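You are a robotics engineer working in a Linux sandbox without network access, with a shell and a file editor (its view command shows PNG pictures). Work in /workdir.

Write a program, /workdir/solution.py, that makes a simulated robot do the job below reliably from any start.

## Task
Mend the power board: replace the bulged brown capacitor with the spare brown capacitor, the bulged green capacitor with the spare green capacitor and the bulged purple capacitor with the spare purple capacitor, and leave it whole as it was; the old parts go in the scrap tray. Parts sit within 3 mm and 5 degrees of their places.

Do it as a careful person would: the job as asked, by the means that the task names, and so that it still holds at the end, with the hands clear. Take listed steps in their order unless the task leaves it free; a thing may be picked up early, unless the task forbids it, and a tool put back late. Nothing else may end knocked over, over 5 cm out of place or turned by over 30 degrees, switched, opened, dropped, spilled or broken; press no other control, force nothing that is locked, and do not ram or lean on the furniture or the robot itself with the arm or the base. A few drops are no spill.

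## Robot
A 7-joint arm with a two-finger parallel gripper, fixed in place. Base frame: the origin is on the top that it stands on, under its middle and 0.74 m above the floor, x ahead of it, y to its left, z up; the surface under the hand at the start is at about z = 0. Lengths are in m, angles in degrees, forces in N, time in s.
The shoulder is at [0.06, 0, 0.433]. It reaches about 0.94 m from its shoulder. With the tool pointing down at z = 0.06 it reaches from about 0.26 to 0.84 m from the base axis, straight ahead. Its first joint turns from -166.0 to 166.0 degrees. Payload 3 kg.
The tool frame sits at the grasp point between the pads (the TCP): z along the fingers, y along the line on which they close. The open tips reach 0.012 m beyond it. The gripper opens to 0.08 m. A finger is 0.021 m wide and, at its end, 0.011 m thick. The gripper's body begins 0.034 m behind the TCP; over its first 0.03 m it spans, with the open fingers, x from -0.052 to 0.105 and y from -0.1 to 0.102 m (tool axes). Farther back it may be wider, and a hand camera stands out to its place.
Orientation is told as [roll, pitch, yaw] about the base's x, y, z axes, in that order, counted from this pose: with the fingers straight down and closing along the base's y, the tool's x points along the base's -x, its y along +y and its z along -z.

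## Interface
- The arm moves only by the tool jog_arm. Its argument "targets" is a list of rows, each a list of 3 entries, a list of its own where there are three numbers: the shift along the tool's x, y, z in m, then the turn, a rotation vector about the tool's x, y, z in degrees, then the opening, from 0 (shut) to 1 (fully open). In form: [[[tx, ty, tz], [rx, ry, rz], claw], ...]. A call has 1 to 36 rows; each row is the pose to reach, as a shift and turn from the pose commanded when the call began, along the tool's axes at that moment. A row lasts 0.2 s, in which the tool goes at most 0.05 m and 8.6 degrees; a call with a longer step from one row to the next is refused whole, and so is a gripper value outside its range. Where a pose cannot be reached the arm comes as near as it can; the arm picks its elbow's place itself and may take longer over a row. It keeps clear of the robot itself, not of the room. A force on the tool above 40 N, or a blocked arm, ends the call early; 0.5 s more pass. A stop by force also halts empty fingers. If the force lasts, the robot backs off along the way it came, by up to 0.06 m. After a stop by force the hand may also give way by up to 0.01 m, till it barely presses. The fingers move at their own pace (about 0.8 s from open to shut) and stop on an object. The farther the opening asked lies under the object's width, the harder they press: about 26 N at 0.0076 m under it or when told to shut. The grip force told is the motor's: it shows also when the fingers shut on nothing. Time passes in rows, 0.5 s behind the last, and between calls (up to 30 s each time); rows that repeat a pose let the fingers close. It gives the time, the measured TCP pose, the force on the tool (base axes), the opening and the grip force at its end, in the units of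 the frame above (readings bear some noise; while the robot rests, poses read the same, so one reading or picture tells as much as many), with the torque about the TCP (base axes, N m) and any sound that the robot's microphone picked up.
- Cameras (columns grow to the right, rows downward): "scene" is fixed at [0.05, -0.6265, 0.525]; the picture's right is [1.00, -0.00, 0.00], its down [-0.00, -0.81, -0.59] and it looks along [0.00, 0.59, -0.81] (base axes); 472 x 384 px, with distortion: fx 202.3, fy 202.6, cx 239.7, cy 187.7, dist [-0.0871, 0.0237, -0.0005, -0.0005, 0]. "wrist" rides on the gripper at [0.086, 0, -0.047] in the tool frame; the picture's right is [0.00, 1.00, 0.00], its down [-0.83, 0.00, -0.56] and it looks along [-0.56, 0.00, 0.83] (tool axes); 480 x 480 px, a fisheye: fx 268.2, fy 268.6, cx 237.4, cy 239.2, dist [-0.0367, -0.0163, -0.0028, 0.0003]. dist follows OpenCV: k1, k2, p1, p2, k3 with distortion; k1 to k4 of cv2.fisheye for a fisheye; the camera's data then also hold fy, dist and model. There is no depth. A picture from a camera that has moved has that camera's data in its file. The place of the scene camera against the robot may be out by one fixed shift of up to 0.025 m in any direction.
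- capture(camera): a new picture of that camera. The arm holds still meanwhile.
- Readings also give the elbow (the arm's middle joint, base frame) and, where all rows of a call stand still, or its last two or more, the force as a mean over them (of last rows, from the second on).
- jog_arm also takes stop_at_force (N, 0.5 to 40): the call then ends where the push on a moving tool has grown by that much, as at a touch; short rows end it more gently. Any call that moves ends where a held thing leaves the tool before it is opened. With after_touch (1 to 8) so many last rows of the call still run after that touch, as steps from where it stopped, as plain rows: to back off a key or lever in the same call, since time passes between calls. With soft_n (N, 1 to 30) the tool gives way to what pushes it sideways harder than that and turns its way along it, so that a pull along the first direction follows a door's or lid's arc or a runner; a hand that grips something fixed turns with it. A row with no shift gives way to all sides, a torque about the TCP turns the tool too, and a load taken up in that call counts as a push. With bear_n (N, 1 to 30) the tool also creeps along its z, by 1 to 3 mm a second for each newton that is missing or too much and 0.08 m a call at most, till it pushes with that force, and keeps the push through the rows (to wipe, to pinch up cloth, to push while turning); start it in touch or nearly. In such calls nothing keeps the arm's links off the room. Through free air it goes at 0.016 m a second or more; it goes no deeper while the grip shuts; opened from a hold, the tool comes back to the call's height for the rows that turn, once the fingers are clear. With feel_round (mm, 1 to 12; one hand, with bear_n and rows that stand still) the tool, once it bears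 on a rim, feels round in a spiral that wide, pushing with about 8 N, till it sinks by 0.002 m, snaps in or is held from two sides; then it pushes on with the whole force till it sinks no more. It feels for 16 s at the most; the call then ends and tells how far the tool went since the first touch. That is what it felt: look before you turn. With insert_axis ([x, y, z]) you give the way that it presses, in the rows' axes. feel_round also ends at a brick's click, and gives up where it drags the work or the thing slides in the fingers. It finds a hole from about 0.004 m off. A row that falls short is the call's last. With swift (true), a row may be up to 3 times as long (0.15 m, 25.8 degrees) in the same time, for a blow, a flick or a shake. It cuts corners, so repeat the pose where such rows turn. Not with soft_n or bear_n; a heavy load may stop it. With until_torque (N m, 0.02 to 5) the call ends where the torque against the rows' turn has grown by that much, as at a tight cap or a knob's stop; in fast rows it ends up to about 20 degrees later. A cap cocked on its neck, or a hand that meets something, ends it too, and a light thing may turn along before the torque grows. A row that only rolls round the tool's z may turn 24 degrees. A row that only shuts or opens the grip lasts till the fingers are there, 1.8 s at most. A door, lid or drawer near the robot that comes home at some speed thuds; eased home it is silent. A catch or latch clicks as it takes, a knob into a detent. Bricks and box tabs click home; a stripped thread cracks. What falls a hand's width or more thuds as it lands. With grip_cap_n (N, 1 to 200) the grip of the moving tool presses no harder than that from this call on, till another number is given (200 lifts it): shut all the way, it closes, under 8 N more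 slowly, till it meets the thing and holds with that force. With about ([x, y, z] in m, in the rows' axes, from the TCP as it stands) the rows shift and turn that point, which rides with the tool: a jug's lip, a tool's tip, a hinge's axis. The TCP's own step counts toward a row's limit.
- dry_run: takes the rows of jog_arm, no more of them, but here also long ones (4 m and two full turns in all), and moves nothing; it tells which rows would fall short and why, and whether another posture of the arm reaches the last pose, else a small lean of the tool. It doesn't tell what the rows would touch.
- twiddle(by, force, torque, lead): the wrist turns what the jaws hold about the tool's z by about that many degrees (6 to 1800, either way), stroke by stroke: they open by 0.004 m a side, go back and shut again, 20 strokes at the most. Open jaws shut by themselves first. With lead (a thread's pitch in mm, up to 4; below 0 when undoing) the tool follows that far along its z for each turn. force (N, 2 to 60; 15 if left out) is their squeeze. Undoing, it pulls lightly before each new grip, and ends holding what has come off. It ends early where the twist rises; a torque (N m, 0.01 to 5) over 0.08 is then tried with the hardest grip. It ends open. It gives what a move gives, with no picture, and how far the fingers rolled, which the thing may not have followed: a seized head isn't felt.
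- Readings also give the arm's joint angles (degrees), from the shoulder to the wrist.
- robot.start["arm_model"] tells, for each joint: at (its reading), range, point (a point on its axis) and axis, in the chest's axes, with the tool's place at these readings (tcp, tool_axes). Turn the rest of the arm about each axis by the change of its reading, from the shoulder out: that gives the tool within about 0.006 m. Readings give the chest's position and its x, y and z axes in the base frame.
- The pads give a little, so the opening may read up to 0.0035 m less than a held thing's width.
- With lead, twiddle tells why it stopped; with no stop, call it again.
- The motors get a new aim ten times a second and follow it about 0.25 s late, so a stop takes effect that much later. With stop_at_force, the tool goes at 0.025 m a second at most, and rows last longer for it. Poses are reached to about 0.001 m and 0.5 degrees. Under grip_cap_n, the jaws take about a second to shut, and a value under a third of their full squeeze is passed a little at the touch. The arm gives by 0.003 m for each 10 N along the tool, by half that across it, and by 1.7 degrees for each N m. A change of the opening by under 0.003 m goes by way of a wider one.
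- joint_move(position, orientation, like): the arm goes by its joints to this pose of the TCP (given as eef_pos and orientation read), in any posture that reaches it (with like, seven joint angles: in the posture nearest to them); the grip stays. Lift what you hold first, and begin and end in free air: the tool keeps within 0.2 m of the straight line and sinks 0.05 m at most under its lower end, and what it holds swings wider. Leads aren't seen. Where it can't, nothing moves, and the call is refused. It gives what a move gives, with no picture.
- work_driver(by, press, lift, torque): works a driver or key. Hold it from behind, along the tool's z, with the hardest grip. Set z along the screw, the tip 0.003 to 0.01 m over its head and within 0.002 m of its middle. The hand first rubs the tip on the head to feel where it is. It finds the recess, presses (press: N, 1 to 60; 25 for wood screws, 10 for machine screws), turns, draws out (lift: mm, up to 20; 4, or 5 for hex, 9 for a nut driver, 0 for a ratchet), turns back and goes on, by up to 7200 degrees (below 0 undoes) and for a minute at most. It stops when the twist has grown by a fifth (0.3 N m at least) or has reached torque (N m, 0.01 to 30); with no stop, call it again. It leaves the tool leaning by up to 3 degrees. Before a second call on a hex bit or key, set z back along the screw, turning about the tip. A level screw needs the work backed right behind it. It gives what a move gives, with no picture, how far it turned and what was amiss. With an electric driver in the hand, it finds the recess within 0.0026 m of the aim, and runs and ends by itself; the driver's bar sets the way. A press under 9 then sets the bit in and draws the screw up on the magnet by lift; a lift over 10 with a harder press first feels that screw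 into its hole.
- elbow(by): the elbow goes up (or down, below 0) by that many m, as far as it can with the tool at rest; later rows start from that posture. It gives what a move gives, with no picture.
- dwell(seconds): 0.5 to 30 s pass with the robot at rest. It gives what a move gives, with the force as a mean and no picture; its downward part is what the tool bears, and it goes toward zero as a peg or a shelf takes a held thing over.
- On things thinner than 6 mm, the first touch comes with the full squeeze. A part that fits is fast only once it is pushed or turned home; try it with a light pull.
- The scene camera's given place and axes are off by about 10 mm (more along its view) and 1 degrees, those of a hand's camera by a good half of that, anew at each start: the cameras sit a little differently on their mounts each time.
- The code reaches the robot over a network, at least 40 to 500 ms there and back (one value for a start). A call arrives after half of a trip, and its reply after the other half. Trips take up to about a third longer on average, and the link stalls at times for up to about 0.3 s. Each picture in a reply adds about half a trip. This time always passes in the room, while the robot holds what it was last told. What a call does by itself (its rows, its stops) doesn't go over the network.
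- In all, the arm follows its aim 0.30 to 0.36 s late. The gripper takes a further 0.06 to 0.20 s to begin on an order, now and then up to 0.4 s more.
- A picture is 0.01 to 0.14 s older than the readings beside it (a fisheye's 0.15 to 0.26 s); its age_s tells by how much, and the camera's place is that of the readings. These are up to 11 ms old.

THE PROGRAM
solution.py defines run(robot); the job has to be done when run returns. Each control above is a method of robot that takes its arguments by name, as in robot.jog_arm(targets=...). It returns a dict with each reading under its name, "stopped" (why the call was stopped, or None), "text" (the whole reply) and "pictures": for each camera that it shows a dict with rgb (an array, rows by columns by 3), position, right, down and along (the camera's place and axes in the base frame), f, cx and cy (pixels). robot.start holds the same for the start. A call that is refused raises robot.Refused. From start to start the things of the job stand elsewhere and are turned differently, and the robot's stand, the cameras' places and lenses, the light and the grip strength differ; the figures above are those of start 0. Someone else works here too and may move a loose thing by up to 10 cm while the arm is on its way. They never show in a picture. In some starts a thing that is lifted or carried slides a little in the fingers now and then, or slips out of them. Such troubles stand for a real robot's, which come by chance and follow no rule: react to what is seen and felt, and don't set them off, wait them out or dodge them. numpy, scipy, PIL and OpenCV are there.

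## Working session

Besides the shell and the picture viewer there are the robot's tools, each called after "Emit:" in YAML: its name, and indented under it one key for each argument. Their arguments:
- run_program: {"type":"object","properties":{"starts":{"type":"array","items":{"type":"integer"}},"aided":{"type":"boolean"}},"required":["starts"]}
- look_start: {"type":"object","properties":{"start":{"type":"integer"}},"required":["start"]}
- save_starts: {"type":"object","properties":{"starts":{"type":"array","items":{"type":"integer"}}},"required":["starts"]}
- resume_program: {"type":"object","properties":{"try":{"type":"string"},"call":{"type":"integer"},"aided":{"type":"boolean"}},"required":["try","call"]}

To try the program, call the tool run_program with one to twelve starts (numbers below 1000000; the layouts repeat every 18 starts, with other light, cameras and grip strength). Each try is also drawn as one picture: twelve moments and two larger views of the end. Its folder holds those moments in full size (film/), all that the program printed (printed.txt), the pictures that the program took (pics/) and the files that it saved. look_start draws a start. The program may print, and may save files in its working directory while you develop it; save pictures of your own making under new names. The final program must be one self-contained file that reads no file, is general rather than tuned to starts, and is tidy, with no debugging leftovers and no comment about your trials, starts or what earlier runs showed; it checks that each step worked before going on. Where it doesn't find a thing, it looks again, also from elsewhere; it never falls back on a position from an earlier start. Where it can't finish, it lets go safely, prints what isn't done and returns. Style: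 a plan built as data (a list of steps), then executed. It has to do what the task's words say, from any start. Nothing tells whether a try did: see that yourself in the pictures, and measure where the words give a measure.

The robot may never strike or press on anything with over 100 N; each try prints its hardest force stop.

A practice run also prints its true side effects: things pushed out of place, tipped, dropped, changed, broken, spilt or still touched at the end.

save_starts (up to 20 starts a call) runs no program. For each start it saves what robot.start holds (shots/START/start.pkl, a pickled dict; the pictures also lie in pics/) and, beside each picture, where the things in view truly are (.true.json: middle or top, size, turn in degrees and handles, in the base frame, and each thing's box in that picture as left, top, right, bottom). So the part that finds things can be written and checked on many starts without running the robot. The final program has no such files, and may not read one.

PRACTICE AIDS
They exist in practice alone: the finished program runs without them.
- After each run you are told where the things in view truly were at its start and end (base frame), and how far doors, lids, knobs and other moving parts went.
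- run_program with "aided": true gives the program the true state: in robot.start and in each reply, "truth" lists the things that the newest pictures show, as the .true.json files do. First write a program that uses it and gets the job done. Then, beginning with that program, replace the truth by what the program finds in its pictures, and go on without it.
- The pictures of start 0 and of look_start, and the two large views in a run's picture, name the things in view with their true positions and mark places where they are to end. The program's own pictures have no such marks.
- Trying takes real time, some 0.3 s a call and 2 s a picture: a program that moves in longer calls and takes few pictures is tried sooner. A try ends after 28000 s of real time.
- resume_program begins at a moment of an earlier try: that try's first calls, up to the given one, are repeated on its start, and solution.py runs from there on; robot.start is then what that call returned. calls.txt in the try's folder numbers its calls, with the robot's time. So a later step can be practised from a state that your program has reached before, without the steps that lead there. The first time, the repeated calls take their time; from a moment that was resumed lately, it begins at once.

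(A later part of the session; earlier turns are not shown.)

```bash
cd /workdir/dev; cat s5_caps.py s3_picture.py; cat dbg2.py
```

```text
# --------------------------------------------------------------------------- finding capacitors

@dataclass(frozen=True)
class Kind:
    """A type of capacitor, and the two sockets that the board has for it (board frame)."""
    colour: str
    radius: float
    length: float
    pitch: float
    sockets: tuple


BROWN = Kind("brown", 0.009, 0.032, 0.0075, ((-0.030, -0.036), (-0.036, 0.009)))
GREEN = Kind("green", 0.008, 0.025, 0.0075, ((0.046, 0.002), (0.082, 0.002)))
PURPLE = Kind("purple", 0.0065, 0.021, 0.005, ((0.080, -0.036), (0.045, -0.036)))
KINDS = (BROWN, GREEN, PURPLE)
LEG = 0.006
BULGE = 0.0035
LID = 0.8
FOOT_ROUNDING = 0.0007


def unit(vectors):
    return vectors / (np.linalg.norm(vectors, axis=-1, keepdims=True) + 1e-12)


def circle(bearings):
    return np.stack([np.cos(np.radians(bearings)), np.sin(np.radians(bearings)), 0.0 * bearings], -1)


def side_of(axis):
    """A level direction at right angles to the axis."""
    return unit(np.cross(axis, [1e-6, 0.0, 1.0]))


@dataclass
class Can:
    """A loose capacitor: its body's middle, the direction from legs to top and, if known, that of its stripe."""
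    kind: Kind
    centre: np.ndarray
    axis: np.ndarray
    stripe: np.ndarray = None

    @property
    def top(self):
        return self.centre + self.axis * self.kind.length / 2

    @property
    def standing(self):
        return abs(self.axis[2]) > 0.85

    def block(self):
        radius, half = self.kind.radius, self.kind.length / 2
        if self.standing:
            return Block(self.centre, 0.0, (radius, radius), self.centre[2] + half, rounding=radius)
        return Block(self.centre - self.axis * LEG / 2, heading_of(self.axis), (half + LEG / 2, radius),
                     self.centre[2] + radius + abs(self.axis[2]) * half)

    def outline(self, camera):
        """A mesh of points that fills the body's outline as seen from a camera's place."""
        sight = self.centre - camera
        across = unit(np.cross(self.axis, sight))
        deep = np.cross(self.axis, across) * np.sign(self.axis @ sight + 1e-9)
        angles = np.linspace(0, np.pi, 13)[:, None, None]
        ends = self.axis * self.kind.length / 2 + np.sin(angles) * deep * self.kind.radius
        return self.centre + np.cos(angles) * across * self.kind.radius + ends * np.linspace(-1, 1, 31)[:, None]

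    def lid(self):
        """A mesh of points that fills the metal top."""
        across = side_of(self.axis)
        angles = np.linspace(0, np.pi, 9)[:, None, None]
        deep = np.sin(angles) * np.cross(self.axis, across) * np.linspace(-1, 1, 9)[:, None]
        return self.top + (np.cos(angles) * across + deep) * self.kind.radius * LID


def mesh_sum(picture, image, mesh):
    """The sum of an image over the pixels that a mesh of points covers."""
    pixels = picture.pixels(mesh)
    one, other = pixels[1:, 1:] - pixels[:-1, :-1], pixels[1:, :-1] - pixels[:-1, 1:]
    areas = np.abs(one[..., 0] * other[..., 1] - one[..., 1] * other[..., 0]) / 2
    return (picture.read(image, (pixels[1:, 1:] + pixels[:-1, :-1]) / 2) * areas).sum()


def closed(image):
    """The image with all dips narrower than a capacitor filled in."""
    return cv2.morphologyEx(image.astype(np.float32), cv2.MORPH_CLOSE, np.ones((51, 51)))


def ground_and_sleeve(picture, kind):
    """The pixels of what capacitors lie on, and those that may be a sleeve of this kind.

    A sleeve mirrors the tray, the foam and the board, but is far duller than they are beside it."""
    def vivid(image, share):
        return image > share * closed(image)

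    redness, yellowness = (picture.smooth[..., 0] - picture.smooth[..., other] for other in (1, 2))
    reddish, red = picture.mask("tray"), picture.tint[..., 0]
    in_tray = closed(cv2.erode(reddish.astype(np.uint8), np.ones((7, 7)))) > 0
    tray = np.where(in_tray, vivid(redness, 0.42) & vivid(red, 0.62), reddish) & vivid(picture.light, 0.45)
    tray |= reddish & (red > 1.0)
    board = picture.mask("board") & vivid(yellowness, 0.55)
    foam, sleeve = picture.mask("foam") & ~in_tray, picture.mask(kind.colour)
    if kind is BROWN:
        sleeve = (sleeve | reddish) & (picture.tint.sum(-1) > 0) & ~tray
    return picture.mask("mat") | foam | board | (tray & ~sleeve), sleeve & ~foam


@lru_cache(maxsize=4)
def evidence_for(picture, kind):
    """How well each pixel suits a body of this kind (-1 to 1), and how much better it suits its metal top."""
    (ground, sleeve), grey = ground_and_sleeve(picture, kind), picture.mask("metal")
    body = np.select([sleeve, ground, picture.mask("board"), picture.clear], [1.0, -1.0, 0.5, 0.3])
    return [cv2.GaussianBlur(image.astype(np.float32), (0, 0), 1.0) for image in (body, 0.7 * grey - 1.0 * sleeve)]


def blobs(mask, width=4):
    """The pixel positions of each patch in a mask, lines thinner than `width` left out."""
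    thick = cv2.morphologyEx(mask.astype(np.uint8), cv2.MORPH_OPEN, np.ones((width, width)))
    count, labels = cv2.connectedComponents(thick)
    pixels = np.argwhere(labels)
    return [pixels[labels[labels > 0] == label, ::-1] for label in range(1, count)]


def leads(pictures, kind, allowed, height=0.0):
    """Allowed places where something small lies on a surface of this height, the likeliest for the kind first."""
    found = []
    for picture in pictures:
        ground, sleeve = ground_and_sleeve(picture, kind)
        odd = picture.clear & ~ground
        odd[odd] = allowed(picture.on_plane(picture.grid[odd], height))
        sleeve &= odd
        for pixels in blobs(odd) + blobs(odd, 12) + blobs(sleeve):
            point = picture.on_plane(pixels.mean(0), height + kind.radius)
            scale = picture.camera.focal[0] / np.linalg.norm(point - picture.position)
            spread = np.sqrt(np.linalg.eigvalsh(np.cov(pixels.T))) / scale
            if spread[0] > 0.0016 and spread[1] < 0.025:
                share = sleeve[pixels[:, 1], pixels[:, 0]].sum() / (2 * kind.radius * kind.length * scale ** 2)
                found.append((0.1 + min(share, 1.0) * min(0.012 / spread[1], 1.0) ** 2, point))
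    found.sort(key=lambda lead: -lead[0] - sum(merit for merit, point in found if apart(point, lead[1]) < 0.02))
    points = [point for _, point in found]
    return [point for k, point in enumerate(points) if all(apart(point, earlier) > 0.015 for earlier in points[:k])]


def fit_can(pictures, guesses):
    """The body that covers its colours in the pictures best, and how well it does (1 at the most)."""
    evidence = [evidence_for(picture, guesses[0].kind) for picture in pictures]

    def score(can):
        return sum(mesh_sum(picture, body, can.outline(picture.position))
                   + (mesh_sum(picture, lid, can.lid()) if can.standing else 0.0)
                   for picture, (body, lid) in zip(pictures, evidence))

    def polished(can):
        def moved(change):
            shift = np.append(change[:2], change[3] * (len(pictures) > 1)) / 1000
            return replace(can, centre=can.centre + shift, axis=turn("z", 5 * change[2]) @ can.axis)

        result = minimize(lambda change: change[3] ** 2 - score(moved(change)), np.zeros(4), method="Nelder-Mead",
                          options=dict(initial_simplex=3 * np.eye(5, 4), xatol=0.1, fatol=0.5))
        return moved(result.x)

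    ranked = sorted(guesses, key=score, reverse=True)
    lying, standing = ([can for can in ranked if can.standing == flag] for flag in (False, True))
    can = max(map(polished, lying[:2] + standing[:2]), key=score)
    area, sleeve = np.array([[mesh_sum(picture, image, can.outline(picture.position)) + 1e-3
                              for image in (np.ones(body.shape), body > 0.6)]
                             for picture, (body, _) in zip(pictures, evidence)]).T
    return can, min(score(can) / area.sum(), (4 if can.standing else 2.5) * (sleeve / (area + 1)).max())


def ways_to_rest(kind, picture, point, heights):
    """Bodies lying or standing on surfaces of these heights that would show where the point does."""
    pixel = picture.pixels(point)
    ways = [(kind.radius, level(heading)) for heading in range(0, 180, 20)] + [(kind.length / 2, UP)]
    return [Can(kind, picture.on_plane(pixel, height + rise), axis) for height in heights for rise, axis in ways]


def directions_round(axis, step):
    """Unit vectors all round an axis, so many degrees apart."""
    side = side_of(axis)
    return circle(np.arange(0, 360, step)) @ np.array([side, np.cross(axis, side), axis])


def leg_evidence(pictures, can, directions):
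    """For each direction from leg to leg, how clearly a pair of thin, bright legs shows beyond the body's foot."""
    pairs = directions * can.kind.pitch / 2
    reach = can.kind.length / 2 + np.linspace(0.0025, LEG - 0.0005, 4)[:, None]
    points = can.centre - can.axis * reach + np.stack([pairs, -pairs], 1)[:, :, None]
    total = 0.0
    for picture in pictures:
        red = np.log(picture.rgb[..., 0] + 15)
        ridges = cv2.dilate(cv2.morphologyEx(red, cv2.MORPH_TOPHAT, np.ones((7, 7))), np.ones((3, 3)))
        total += np.sqrt(picture.sample(ridges, points).mean(2).prod(1))
    return total


def right_way_round(pictures, can):
    """The same body with its axis towards its top."""
    ways = [can] if can.standing else [can, replace(can, axis=-can.axis)]
    return max(ways, key=lambda way: leg_evidence(pictures, way, directions_round(way.axis, 15)).max())


def stripe_of(pictures, can):
    """The direction from a capacitor's axis to its grey stripe; if none shows, towards a leg on the unseen side."""
    normals, heights = directions_round(can.axis, 5), np.linspace(-0.2, 0.4, 13) * can.kind.length
    points = can.centre + normals[:, None] * can.kind.radius + np.outer(heights, can.axis)
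    chroma = np.median([np.linalg.norm(picture.sample(picture.tint, points), axis=-1) for picture in pictures], axis=2)
    facing = np.array([(unit(picture.position - points.mean(1)) * normals).sum(1) for picture in pictures])
    weights = np.maximum(facing - 0.35, 0) * [picture.shows(points).mean(1) for picture in pictures]
    sleeve = np.percentile(chroma[weights > 0], 75) if weights.any() else 1.0
    greyness = (weights * np.clip((0.42 - chroma / sleeve) / 0.15, -1, 1)).sum(0)
    nearness = normals @ normals.T
    scores = ((nearness > 0.85) + 0.03 * nearness) @ greyness
    if not can.standing:
        legs = leg_evidence(pictures, can, normals)
        scores += 3 * legs / (legs.max() + 0.05)
    return unit(np.exp(1.5 * (scores - scores.max())) @ normals)
# --------------------------------------------------------------------------- pictures

MAT_COLOUR = np.array([70.0, 97.0, 113.0])
SHADES = {  # the ranges of the red tint, of the blue tint and of brightness
    "mat": ((-0.45, -0.18), (0.04, 0.28), (12, 400)),
    "board": ((0.1, 0.75), (-4.0, -0.48), (30, 400)),
    "glare": ((0.02, 0.3), (-0.5, -0.12), (150, 400)),
    "foam": ((0.2, 0.52), (-0.06, 0.2), (70, 400)),
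    "tray": ((0.55, 4.0), (-0.45, 0.2), (25, 400)),
    "paper": ((-0.12, 0.12), (-0.25, 0.06), (60, 400)),
    "metal": ((-0.15, 0.13), (-0.13, 0.15), (30, 400)),
    "brown": ((0.06, 0.62), (-0.35, 0.07), (8, 135)),
    "green": ((-2.0, -0.2), (-1.0, -0.1), (10, 400)),
    "purple": ((0.0, 1.0), (0.35, 2.0), (12, 400)),
}


def tint_of(colours):
    """Red and blue against green, on a log scale: what stays the same in light and shade."""
    logs = np.log(np.maximum(colours, 0) + 2.0)
    return logs[..., [0, 2]] - logs[..., 1:2]


@lru_cache
def pixel_grid(rows, columns):
    return lattice(np.arange(rows), np.arange(columns))[..., ::-1]


class Camera:
    """A camera's lens, its colour cast and its pose on what carries it."""

    def __init__(self, data, carrier=(np.zeros(3), np.eye(3))):
        self.focal, self.middle = np.array([data["f"], data["fy"]]), np.array([data["cx"], data["cy"]])
        self.distortion, self.fisheye = np.array(data["dist"], float), data["model"] == "fisheye"
        axes = Rotation.from_matrix(np.column_stack([data["right"], data["down"], data["along"]])).as_matrix()
        self.offset, self.axes = carrier[1].T @ (data["position"] - carrier[0]), carrier[1].T @ axes
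        self.gain = None

    def pixels(self, points):
        """Where points given in the camera's own frame show."""
        sideways = np.hypot(points[..., 0], points[..., 1]) + 1e-12
        angle = np.arctan2(sideways, points[..., 2])
        if self.fisheye:
            radius = angle * np.polyval([*self.distortion[::-1], 1], np.minimum(angle, 1.3) ** 2)
        else:
            plain = np.tan(np.minimum(angle, 1.4))
            radius = plain * np.polyval([*self.distortion[[1, 0]], 1], np.minimum(plain, 1.7) ** 2)
        return points[..., :2] * (radius / sideways)[..., None] * self.focal + self.middle

    def rays(self, pixels):
        """The directions, in the camera's own frame, that pixels look along."""
        angles = np.linspace(0, 1.25, 400)
        radii = (self.pixels(np.column_stack([np.sin(angles), 0 * angles, np.cos(angles)])) - self.middle)[:, 0]
        flat = (pixels - self.middle) / self.focal
        radius = np.linalg.norm(flat, axis=-1, keepdims=True) + 1e-12
        angle = np.interp(radius, radii / self.focal[0], angles)
        return np.concatenate([flat / radius * np.sin(angle), np.cos(angle)], -1)

    def balance(self, rgb):
        """Take out the colour cast, as told by the mat (the bluest large thing) in the camera's first picture."""
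        if self.gain is None:
            smooth = cv2.blur(rgb, (5, 5))
            tint = tint_of(smooth[smooth[..., 1] > 30])
            blueness = tint[:, 1] - tint[:, 0]
            mat = tint[blueness > np.percentile(blueness, 97) - 0.15]
            red, blue = np.exp(tint_of(MAT_COLOUR) - np.median(mat, axis=0))
            self.gain = np.array([red, 1, blue], np.float32)
        return rgb * self.gain


class Picture:
    """A picture, with the tool's pose and the opening of the jaws if it is the hand camera's."""

    def __init__(self, rgb, camera, carrier=(np.zeros(3), np.eye(3)), opening=None):
        self.camera, self.carrier = camera, carrier
        self.rgb = camera.balance(np.asarray(rgb, np.float32))
        self.smooth = cv2.GaussianBlur(self.rgb, (0, 0), 0.7)
        self.tint = tint_of(self.smooth).astype(np.float32)
        self.light, self.whiteness = self.smooth.max(-1), self.smooth.min(-1)
        self.grid, self.masks = pixel_grid(*rgb.shape[:2]), {}
        self.clear = np.ones(rgb.shape[:2], bool) if opening is None else self.beside_hand(opening)

    def beside_hand(self, opening):
        """The pixels that neither the rim of the lens nor the hand takes."""
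        hidden = (np.linalg.norm(self.grid - self.camera.middle, axis=-1) > 1.0 * self.camera.focal[0]).astype(np.uint8)
        finger = fingers(opening)[:, :3]
        for side in (-1, 1):
            for depth in (0.01, 0.0, -0.02):
                part = finger[(finger[:, 1] * side > 0) & (np.abs(finger[:, 2] - depth + 0.002) < 0.0125)]
                cv2.fillConvexPoly(hidden, cv2.convexHull(self.pixels_on_tool(part).astype(np.int32)), 1)
        front = self.pixels_on_tool(spheres([0.018], np.linspace(-0.11, 0.11, 21), [-0.031], 0)[:, :3])
        cv2.fillPoly(hidden, [np.vstack([front, [[1000, 1000], [-500, 1000]]]).astype(np.int32)], 1)
        return cv2.dilate(hidden, np.ones((9, 9), np.uint8)) == 0

    @property
    def position(self):
        return self.carrier[0] + self.carrier[1] @ self.camera.offset

    @property
    def axes(self):
        return self.carrier[1] @ self.camera.axes

    def pixels(self, points):
        return self.camera.pixels((points - self.position) @ self.axes)

    def pixels_on_tool(self, points):
        return self.camera.pixels((points - self.camera.offset) @ self.camera.axes)

    def on_plane(self, pixels, z):
        """The points at height z that the pixels show; far away for those that look too level."""
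        rays = self.camera.rays(pixels) @ self.axes.T
        return self.position + rays * (z - self.position[2]) / np.minimum(rays[..., 2:], -1e-3)

    @staticmethod
    def read(image, pixels):
        """The values of an image at any pixel positions; 0 outside it."""
        flat = pixels.reshape(-1, 2).astype(np.float32)
        rows = np.pad(flat, ((0, -len(flat) % 1000), (0, 0))).reshape(-1, 1000, 2)
        values = cv2.remap(np.asarray(image, np.float32), rows, None, cv2.INTER_LINEAR)
        return values.reshape((-1,) + image.shape[2:])[:len(flat)].reshape(pixels.shape[:-1] + image.shape[2:])

    def sample(self, image, points):
        return self.read(image, self.pixels(points))

    def shows(self, points):
        return self.sample(self.clear, points) > 0.99

    def mask(self, *shades):
        """The pixels that have one of these shades."""
        if shades not in self.masks:
            values = np.dstack([self.tint, self.light])
            inside = [cv2.inRange(values, *np.array(SHADES[shade], float).T) > 0 for shade in shades]
            self.masks[shades] = np.any(inside, axis=0) & self.clear
        return self.masks[shades]


import pickle as _pk, traceback as _tb, builtins as _bi
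_LOG=[]; _ST={}
def _note(tag,**k): _LOG.append(('note',dict(tag=tag,**k),None))
def print(*a):
    b=_ST.get('job') and _ST['job'].bench; d=lambda x:x and x.__dict__.copy()
    _note('print',text=' '.join(map(str,a)),bench=b and dict(table=d(b.table),leaflet=d(b.leaflet),slabs={k.shade:d(v) for k,v in b.slabs.items()},loose={(k[0],k[1].colour):_plain(v) for k,v in b.loose.items()},emptied=[(k.colour,i) for k,i in b.emptied]))
_ji=Job.__init__
def _jinit(s,r): _ST['job']=s; _ji(s,r)
Job.__init__=_jinit
class Rec:
    def __init__(s, r): s.r=r; s.start=r.start; s.Refused=r.Refused; _LOG.append(('start',{},r.start)); s.n=0
    def __getattr__(s, n):
        def f(**k):
            try: o=getattr(s.r,n)(**k); s.n+=1
            except s.r.Refused as e:
                _LOG.append((n,dict(k,call=s.n),'REFUSED '+str(e))); raise
            _LOG.append((n,dict(k,call=s.n),_packed(o))); return o
        return f
def _plain(x):
    if isinstance(x,Kind): return x.colour
    if isinstance(x,Slab): return x.shade
    if isinstance(x,Picture): return ('picture',getattr(x,'index',None))
    if isinstance(x,(Can,Grip,Block)): return {k:_plain(v) for k,v in x.__dict__.items()}
    if isinstance(x,(list,tuple)): return [_plain(v) for v in x[:8]]
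    if isinstance(x,(int,float,str,np.ndarray,np.generic,type(None))): return x
    return type(x).__name__
def _wrap(f,name,enter=False):
    def g(*a,**k):
        if enter: _note('enter',name=name,args=_plain(a[1:]))
        r=f(*a,**k)
        if not enter: _note('result',name=name,args=_plain(a),value=_plain(r))
        return r
    return g
for _n in 'fit_can locate_grip find_roll lid_at find_holes right_way_round find_slab stripe_of fit_rim top_tint'.split(): globals()[_n]=_wrap(globals()[_n],_n)
for _n in [m for m in 'pick_up lever_out lay_at_edge take_by_top stand_in_foam plug push_in put_down recover drags'.split() if hasattr(Job,m)]: setattr(Job,_n,_wrap(getattr(Job,_n),_n,True))
for _n in 'inspect survey find_again find_stripe'.split(): setattr(Eyes,_n,_wrap(getattr(Eyes,_n),_n,True))
for _s in PLAN: _s[1][:]=[_wrap(f,f.__name__,True) for f in _s[1]]
_trk=Eyes.track
def _track(self,slab,picture):
    b=self.bench.slabs[slab]; r=_trk(self,slab,picture); _note('result',name='track',args=_plain([slab,picture,b]),value=_plain([r,self.bench.slabs[slab]])); return r
Eyes.track=_track
Eyes.track_edge=_wrap(Eyes.track_edge,'track_edge')
_pic=Eyes.picture
def _picture(self):
    p=_pic(self); p.index=len(_LOG)-1; _LOG[-1][1].update(offset=self.camera.offset,axes=self.camera.axes,pose=p.carrier,opening=self.arm.opening,gain=self.camera.gain); return p
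Eyes.picture=_picture
def _packed(o):
    if not isinstance(o,dict) or not o.get('pictures'): return o
    return dict(o,pictures={c:dict(p,rgb=cv2.imencode('.png',np.asarray(p['rgb'],np.uint8))[1].tobytes()) for c,p in o['pictures'].items()})
_run=run
def run(robot):
    import time; t0=time.process_time()
    try: _run(Rec(robot))
    except Exception: print('CRASH',_tb.format_exc())
    finally:
        import resource; _pk.dump(_LOG,open('log.pkl','wb')); T=[k['text'] for n,k,o in _LOG if n=='note' and k['tag']=='print']
        _bi.print(sum(t.startswith('Done') for t in T),'of',len(PLAN),'cpu',round(time.process_time()-t0),'MB',resource.getrusage(0).ru_maxrss//1000,[t for t in T if not t.startswith('Done')])
```

```bash
cd /workdir/dev; cat s7_bench.py s4_find.py; cat data.py ed.py
```

```text
# --------------------------------------------------------------------------- what stands on the table

BOARD_PARTS = [  # middle, half sizes and top of the base plate, the transformer, the heat sinks and the low parts
    ((0.0, 0.0), (0.112, 0.082), 0.007),
    ((0.004, 0.013), (0.017, 0.018), 0.057),
    ((0.0, 0.058), (0.08, 0.012), 0.063),
    ((-0.072, 0.0), (0.014, 0.052), 0.048),
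]
TRAY_FLOOR = 0.004
STORE_HEIGHT = 0.14


class Bench:
    """What has been seen on the table.  Until all large things are, the space under `ceiling` counts as taken."""

    def __init__(self):
        self.table = self.leaflet = None
        self.ceiling = LEAFLET_HEIGHT + 0.015
        self.slabs, self.loose, self.emptied = {}, {}, set()

    @property
    def inward(self):
        return self.table.heading + 90

    def from_edge(self, along, depth):
        """The point on the table this far along the front edge from the robot, and this far in from it."""
        foot = self.table.local(np.zeros(3))[0]
        return self.table.world(np.array([foot - np.sign(foot) * along, depth - self.table.half[1], 0.0]))

    def socket(self, kind, index):
        return self.slabs[BOARD].world(np.array([*kind.sockets[index], 0.0]))

    def fixtures(self, ignoring=None):
        """Blocks for the board, the trays and the leaflet, but for one socket's capacitor."""
        board, foam, tray, leaflet = self.slabs[BOARD], self.slabs[FOAM], self.slabs[TRAY], self.leaflet
        blocks = [board, foam, replace(foam, half=(0.07, 0.035), top=0.007)]
        blocks += [Block(board.world(np.array([*middle, 0])), board.heading, half, top)
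                   for middle, half, top in BOARD_PARTS]
        blocks += [Block(self.socket(kind, index), 0.0, (kind.radius,) * 2, BOARD.top + kind.length + BULGE,
                         rounding=kind.radius)
                   for kind in KINDS for index in (0, 1) if (kind, index) not in self.emptied | {ignoring}]
        for x, y in ((1, 0), (-1, 0), (0, 1), (0, -1)):
            middle = np.array([x * (tray.half[0] - 0.002), y * (tray.half[1] - 0.002), 0])
            blocks.append(replace(tray, centre=tray.world(middle), half=np.where([x, y], 0.002, tray.half)))
        return blocks + [replace(leaflet, half=(leaflet.half[0] + 0.015, leaflet.half[1] * (1 - 0.8 * share)),
                                 top=leaflet.top * (share + 0.125)) for share in np.arange(8) / 8]

    def things(self, ignoring=None):
        """Blocks for all that stands on the table, but for one loose capacitor or one socket's."""
        return self.fixtures(ignoring) + [can.block() for name, can in self.loose.items() if name != ignoring]

    def surroundings(self):
        """Blocks for the table, the wall behind it, the door behind the robot and the bottles beside the leaflet."""
        back = self.table.local(self.leaflet.centre)[1] + self.table.half[1] if self.leaflet else 2 * self.table.half[1]
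        return [self.table, Block(self.from_edge(0.7, back + 0.41), self.table.heading, (1.2, 0.3), 2.0),
                Block(self.from_edge(-0.5, back + 0.26), self.table.heading, (0.5, 0.3), 2.0),
                Block(self.from_edge(1.1, back + 0.1), self.table.heading, (0.42, 0.17), STORE_HEIGHT)]

    def distance(self, points):
        gaps = [block.distance(points) for block in self.surroundings() + ([] if self.ceiling else self.things())]
        return np.min(gaps + ([points[..., 2] - self.ceiling] if self.ceiling else []), axis=0)

    def finger_room(self, pose, opening, ignoring):
        """The gap between the fingers and all but what they grasp and what they stand on."""
        points = pose[0] + fingers(opening, 8)[:, :3] @ pose[1].T + 0.003 * UP
        return min((block.distance(points).min() for block in self.things(ignoring)
                    if block.distance_in_plan(pose[0]) < 0.06), default=0.02)

    def room_in_plan(self, points, floor, ignoring, for_hand=False):
        """How far points keep from the table's edge and from what rises above a floor.

        With `for_hand`, the room that fingers and palm take beside tall things is left out."""
        def taken(block):
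            return 0.1 if block.top > 0.08 else 0.011 if block.top > floor + 0.016 else 0.0

        gaps = [block.distance_in_plan(points) - for_hand * taken(block)
                for block in self.things(ignoring) + ROBOT_STAND[:1] if block.top > floor + 0.002]
        return np.min(gaps + [-self.table.distance_in_plan(points)])

    def hides(self, target, eye):
        """Whether something stands close before a point, or nearly so, as seen from a camera's place."""
        ahead = np.arange(0.004, 0.06, 0.002)
        sight, clearance = target + np.outer(ahead, unit(eye - target)), np.minimum(ahead / 3, 0.004)
        return self.ceiling is None and any((block.distance(sight) < clearance).any() for block in self.fixtures())

    def floor_under(self, point):
        """The height of what a loose thing at this place rests on."""
        floors = ((BOARD, BOARD.top), (FOAM, FOAM.top), (TRAY, TRAY_FLOOR))
        return max([height for slab, height in floors if self.slabs[slab].distance_in_plan(point) < 0], default=0.0)

    def rim_under(self, can):
        """If a capacitor stands wedged at the rim of the foam's tray, the way that rim runs; else None."""
        foam = self.slabs[FOAM]
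        outside = np.abs(foam.local(can.centre)) - foam.half
        if can.standing and -0.018 < outside.max() < 0.012:
            return level(foam.heading + 90 * outside.argmin())
        return None

    def within_reach(self, points):
        """Which points lie on the table between the robot, the leaflet and the end of the arm's reach."""
        ahead = points @ unit(self.from_edge(1.0, 0.0) - self.from_edge(0.0, 0.0))
        return ((self.table.distance_in_plan(points) < -0.002)
                & (ahead > 0.14) & (np.linalg.norm(points, axis=-1) < 0.88)
                & (self.leaflet.local(points)[..., 1] < -self.leaflet.half[1] - 0.005)
                & (ROBOT_STAND[0].distance_in_plan(points) > 0.01))

    def on_open_table(self, points):
        return (self.within_reach(points) & (self.slabs[BOARD].distance_in_plan(points) > 0.018)
                & (self.slabs[TRAY].distance_in_plan(points) > 0))


# --------------------------------------------------------------------------- finding the large things

@dataclass(frozen=True)
class Slab:
    """A thing with a level, oblong top.  Its rim shows best in the given mix of red, green and blue."""
    shade: str
    half: tuple
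    top: float
    mix: tuple
    glossy: bool = False


BOARD = Slab("board", (0.0998, 0.0698), 0.0298, (1, 0, -1), glossy=True)
FOAM = Slab("foam", (0.065, 0.03), 0.013, (1, 0, 0))
TRAY = Slab("tray", (0.075, 0.055), 0.028, (1, -1, 0))
MAT = Slab("mat", (0.9, 0.33), 0.0, (-1, 0, 1))
LEAFLET_HALF, LEAFLET_HEIGHT = (0.21, 0.097), 0.265
CELL = 0.003


def plan_view(pictures, shade, points):
    """For each point, how many pictures show it in that shade, and how many show it at all."""
    matching, showing = np.zeros((2,) + points.shape[:-1])
    for picture in pictures:
        pixels = picture.pixels(points)
        matching += picture.read(picture.mask(shade), pixels)
        showing += picture.read(picture.clear, pixels)
    return matching, showing


def rim_of(block, sides=((0, 1), (0, -1), (1, 1), (1, -1)), count=30):
    """Points along the sides (axis, sign) of a block's top, and the directions that lead out there."""
    outward = np.repeat([np.eye(3)[axis] * sign for axis, sign in sides], count, axis=0)
    along = np.cross(UP, outward) * np.tile(np.linspace(-0.9, 0.9, count), len(sides))[:, None]
    return block.world((outward + along) * [*block.half, 0]), outward @ turn("z", block.heading).T


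def rim_hits(picture, slab, points, outward, reach):
    """Search across the expected rim for the true one: its pixels, their normals, and which were found."""
    pixels = picture.pixels(points)
    normals = (picture.pixels(points + 1e-3 * np.cross(UP, outward)) - pixels)[:, ::-1] * [1, -1]
    normals *= np.sign((normals * (picture.pixels(points + 1e-3 * outward) - pixels)).sum(1))[:, None]
    normals /= np.linalg.norm(normals, axis=1, keepdims=True) + 1e-12
    steps = np.arange(-reach - 2, reach + 2.01, 0.25)
    lines = pixels[:, None] + normals[:, None] * steps[:, None]

    def beside(image, shift):
        return picture.read(image, lines + shift * normals[:, None])

    contrast = picture.rgb @ np.array(slab.mix, np.float32)
    inside = picture.mask(slab.shade, "glare") if slab.glossy else picture.mask(slab.shade)
    fall = beside(contrast, -1) - beside(contrast, 1)
    fitting = (beside(inside, -3) > 0.5) & (beside(inside, 3.5) < 0.5) & (beside(picture.clear, 5) > 0.99)
    best = np.argmax(fall * fitting * (np.abs(steps) <= reach), axis=1)[:, None]
    peak = np.take_along_axis(fall * fitting, best, 1)
    weight = np.maximum(fall - peak / 2, 0) * (np.abs(steps - steps[best]) <= 2) + 1e-9
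    return pixels + normals * np.average(steps * np.ones_like(weight), 1, weight)[:, None], normals, peak[:, 0] > 10


def fit_rim(pictures, slab, block, reaches=(8, 3), calibrate=False, **rim):
    """Shift and turn a block onto the rim in the pictures, and with `calibrate` the camera on the hand too.

    Returns the block and, for each picture and side, how many points of the rim agree with it."""
    camera = pictures[0].camera
    offset, axes = camera.offset, camera.axes

    def placed(change):
        if calibrate:
            camera.offset, camera.axes = offset + change[4:7] / 1000, axes @ turn_by(change[7:] / 4)
        return replace(block, centre=block.centre[:2] + change[:2] / 1000, heading=block.heading + change[2] / 2)

    def misses(change):
        points = rim_of(placed(change), **rim)[0]
        return np.array([(((picture.pixels(points) - pixels) * normals).sum(1) + np.tanh(change[3])) * found
                         for picture, (pixels, normals, found) in zip(pictures, hits)])

    change = np.zeros(10 if calibrate else 4)
    restraint = np.array([0.02, 0.02, 0.02, 1.5] + [0.03] * 6)[:len(change)]
    for reach in reaches:
        hits = [rim_hits(picture, slab, *rim_of(placed(change), **rim), reach) for picture in pictures]
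        change = least_squares(lambda x: np.append(misses(x), x * restraint), change,
                               loss="soft_l1" if reach > 3 else "cauchy", f_scale=max(reach / 8, 0.3)).x
    agree = (np.abs(misses(change)) < 1) & np.array([found for _, _, found in hits])
    return placed(change), agree.reshape(len(pictures), -1, rim.get("count", 30)).sum(2)


def find_slab(pictures, slab):
    """The slab as a block, from the picture that shows it whole and best; None if none does."""
    found = []
    for picture in pictures:
        mask = cv2.morphologyEx(picture.mask(slab.shade).astype(np.uint8), cv2.MORPH_CLOSE, np.ones((3, 3)))
        mask = cv2.morphologyEx(mask, cv2.MORPH_OPEN, np.ones((3, 3)))
        for contour in cv2.findContours(mask, cv2.RETR_EXTERNAL, cv2.CHAIN_APPROX_NONE)[0]:
            outline = picture.on_plane(contour[:, 0].astype(float), slab.top)[:, :2].astype(np.float32)
            centre, size, heading = cv2.minAreaRect(outline)
            misfit = np.abs(np.sort(size)[::-1] / 2 / slab.half - 1).max()
            if misfit < 0.2 and cv2.contourArea(outline) > 0.7 * size[0] * size[1]:
                block = Block(np.array(centre), heading + 90 * (size[0] < size[1]), slab.half, slab.top)
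                points, outward = rim_of(block)
                around = (points + 0.035 * outward) * [1, 1, 0]
                if picture.sample(picture.mask("mat"), around).mean() > 0.3:
                    block, agree = fit_rim([picture], slab, block)
                    found.append((agree.sum() - 200 * misfit, block))
    return max(found, key=lambda entry: entry[0])[1] if found else None


def find_table(pictures):
    """The table as a block whose -y side is the front edge: the longest straight border of the mat."""
    span = np.arange(-1.2, 1.2, 2 * CELL)
    points = lattice(span, span, [0.0])[:, :, 0]
    matching, showing = plan_view(pictures, "mat", points)
    parts, count = ndimage.label(ndimage.binary_opening(matching > 0.5, iterations=3))
    if not count:
        return None
    sizes = np.bincount(parts.ravel())[1:]
    mat = np.isin(parts, 1 + np.flatnonzero(sizes > 0.15 * sizes.max()))
    border = points[mat & ndimage.binary_dilation(~mat & (showing > 0.5)) & ndimage.binary_erosion(showing > 0.5)]
    lines = []
    for heading in np.arange(0, 360, 0.5):
        depth = border @ level(heading + 90)
        edge = np.percentile(depth, 2)
        lines.append(((np.abs(depth - edge - 0.004) < 0.008).sum() * (abs(edge) < 0.4), heading, edge))
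    _, heading, edge = max(lines)
    along = np.sign((points[mat] @ level(heading)).mean()) * (MAT.half[0] - 0.2)
    return Block(level(heading) * along + level(heading + 90) * (edge + MAT.half[1]), heading, MAT.half, 0.0)


def table_cells(table):
    return table.world(lattice(*(np.arange(-half, half, CELL) for half in table.half), [0.0])[:, :, 0])


def find_leaflet(pictures, table):
    """The leaflet's footprint, from the long line on which its paper meets the mat."""
    cells = table_cells(table)
    (mat, showing), (paper, _) = plan_view(pictures, "mat", cells), plan_view(pictures, "paper", cells)
    contrast = ((paper - mat) / np.maximum(showing, 1)).astype(np.float32)
    window = lattice(*[np.arange(-75, 76) * CELL] * 2)
    best = (0.3, None)
    for twist in np.arange(-30, 30.1, 1.5):
        along, behind = np.moveaxis(window @ turn("z", twist)[:2, :2], -1, 0)
        kernel = np.sign(behind) * (np.abs(behind) < 0.012) * (np.abs(along) < LEAFLET_HALF[0])
        score = cv2.filter2D(contrast, -1, kernel / np.abs(kernel).sum(), borderType=cv2.BORDER_CONSTANT)
        if score.max() > best[0]:
            heading, foot = table.heading + twist, cells[np.unravel_index(score.argmax(), score.shape)]
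            centre = foot + level(heading + 90) * LEAFLET_HALF[1]
            best = (score.max(), Block(centre, heading, LEAFLET_HALF, LEAFLET_HEIGHT))
    return best[1]


import glob,pickle,os
exec(''.join(open(f'/workdir/dev/{f}').read() for f in sorted(os.listdir('/workdir/dev')) if f[0]=='s' and f[1].isdigit() and f.endswith('.py')))
from view import sheet,log
np.set_printoptions(precision=3,suppress=True,linewidth=170)
def pose_of(o): return np.array(o['eef_pos']),axes_from_angles(o['orientation'])
class D:
    def __init__(s,n=None,run=None):
        L=log(run or (f'018_start{n}' if n<2 else f'019_start{n}' if n<10 else f'020_start{n}')+'/'); s.L=L; st=s.start=L[0][2]
        s.cam=Camera(st['pictures']['wrist'],pose_of(st)); s.scam=Camera(st['pictures']['scene']); s.scene=Picture(st['pictures']['scene']['rgb'],s.scam)
        s.P={}; s.all=[]; last=st
        for i,(c,k,o) in enumerate(L):
            if c=='T': s.T=o; s.th=k['th']
            elif c=='capture' and 'wrist' in o['pictures']:
                p=Picture(o['pictures']['wrist']['rgb'],s.cam,pose_of(last),last['opening']); p.i=i; p.truth={t['name']:t for t in o.get('truth') or []}; p.raw=o['pictures']['wrist']['rgb']; s.P.setdefault(k.get('name'),[]).append(p); s.all.append(p)
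            elif isinstance(o,dict) and 'eef_pos' in o: last=o
def u8(x): return np.clip(x,0,255).astype(np.uint8)
def calibrated(n):
    import pickle
    f=f'/workdir/v/cal{n}.pkl'; d=D(n); S=d.P['survey'][:3]
    if os.path.exists(f): d.cam.offset,d.cam.axes,B=pickle.load(open(f,'rb')); B={k:Block(**v) for k,v in B.items()}
    else:
        b=fit_rim(d.P['board']+S[:2],BOARD,find_slab(S,BOARD),(16,8,3,3),True)[0]; t=fit_rim(S,MAT,find_table(S),(8,3),sides=((1,-1),),count=120)[0]
        B=dict(board=b,table=t,foam=find_slab(S,FOAM),tray=find_slab(S,TRAY),leaflet=find_leaflet(S,t))
        pickle.dump((d.cam.offset,d.cam.axes,{k:v.__dict__ for k,v in B.items()}),open(f,'wb'))
    d.B=B; return d
def bench_of(d):
    b=Bench(); B=d.B; b.table=B['table']; b.leaflet=B['leaflet']; bd=B['board']
    b.slabs={BOARD:replace(bd,heading=bd.heading+180*(abs(wrap(bd.heading-d.T['dead power board']['yaw']))>90)),FOAM:B['foam'],TRAY:B['tray']}; b.ceiling=None
    for k in KINDS:
        t=d.T[f'spare {k.colour} capacitor']; ax=UP if t['tilt']<45 else level(t['yaw']+90); b.loose[k]=Can(k,np.array(t['centre'])+ax*0.003,ax)
    return b
class Fake:
    def __init__(s,d): s.start=d.start
def shots(run):
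    """pictures of a job run by log index"""
    L=log(run); st=L[0][2]; P={}
    for i,(n,k,o) in enumerate(L):
        if n=='capture' and 'pose' in k:
            cam=Camera(st['pictures']['wrist']); cam.offset,cam.axes,cam.gain=k['offset'],k['axes'],k['gain']
            P[i]=(o,cam,k)
    class G:
        ids=list(P); log=L
        def __getitem__(s,i):
            o,cam,k=P[i]; p=Picture(o['pictures']['wrist']['rgb'],cam,k['pose'],k['opening']); p.truth={t['name']:t for t in o.get('truth') or []}; p.i=i; p.opening=k['opening']; return p
    return G()
def bench_at(L,i):
    """the bench as logged at the last print up to log index i"""
    KK=dict(brown=BROWN,green=GREEN,purple=PURPLE); d=[k['bench'] for n,k,o in L[:i+1] if n=='note' and k.get('bench')][-1]
    b=Bench(); b.ceiling=None; b.table=Block(**d['table']); b.leaflet=Block(**d['leaflet']); b.slabs={s:Block(**d['slabs'][s.shade]) for s in (BOARD,FOAM,TRAY)}
    b.loose={(r,KK[c]):Can(KK[c],v['centre'],v['axis'],v['stripe']) for (r,c),v in d['loose'].items()}; b.emptied={(KK[c],i) for c,i in d['emptied']}
    return b
def sub(f,a,b):
    s=open(f).read(); assert s.count(a)==1,(f,s.count(a),a); open(f,'w').write(s.replace(a,b))
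def cut(f,a,b,new=''):
    s=open(f).read(); assert s.count(a)==1,(f,s.count(a),a); i=s.index(a); j=s.index(b,i) if b else len(s); open(f,'w').write(s[:i]+new+s[j:])
```

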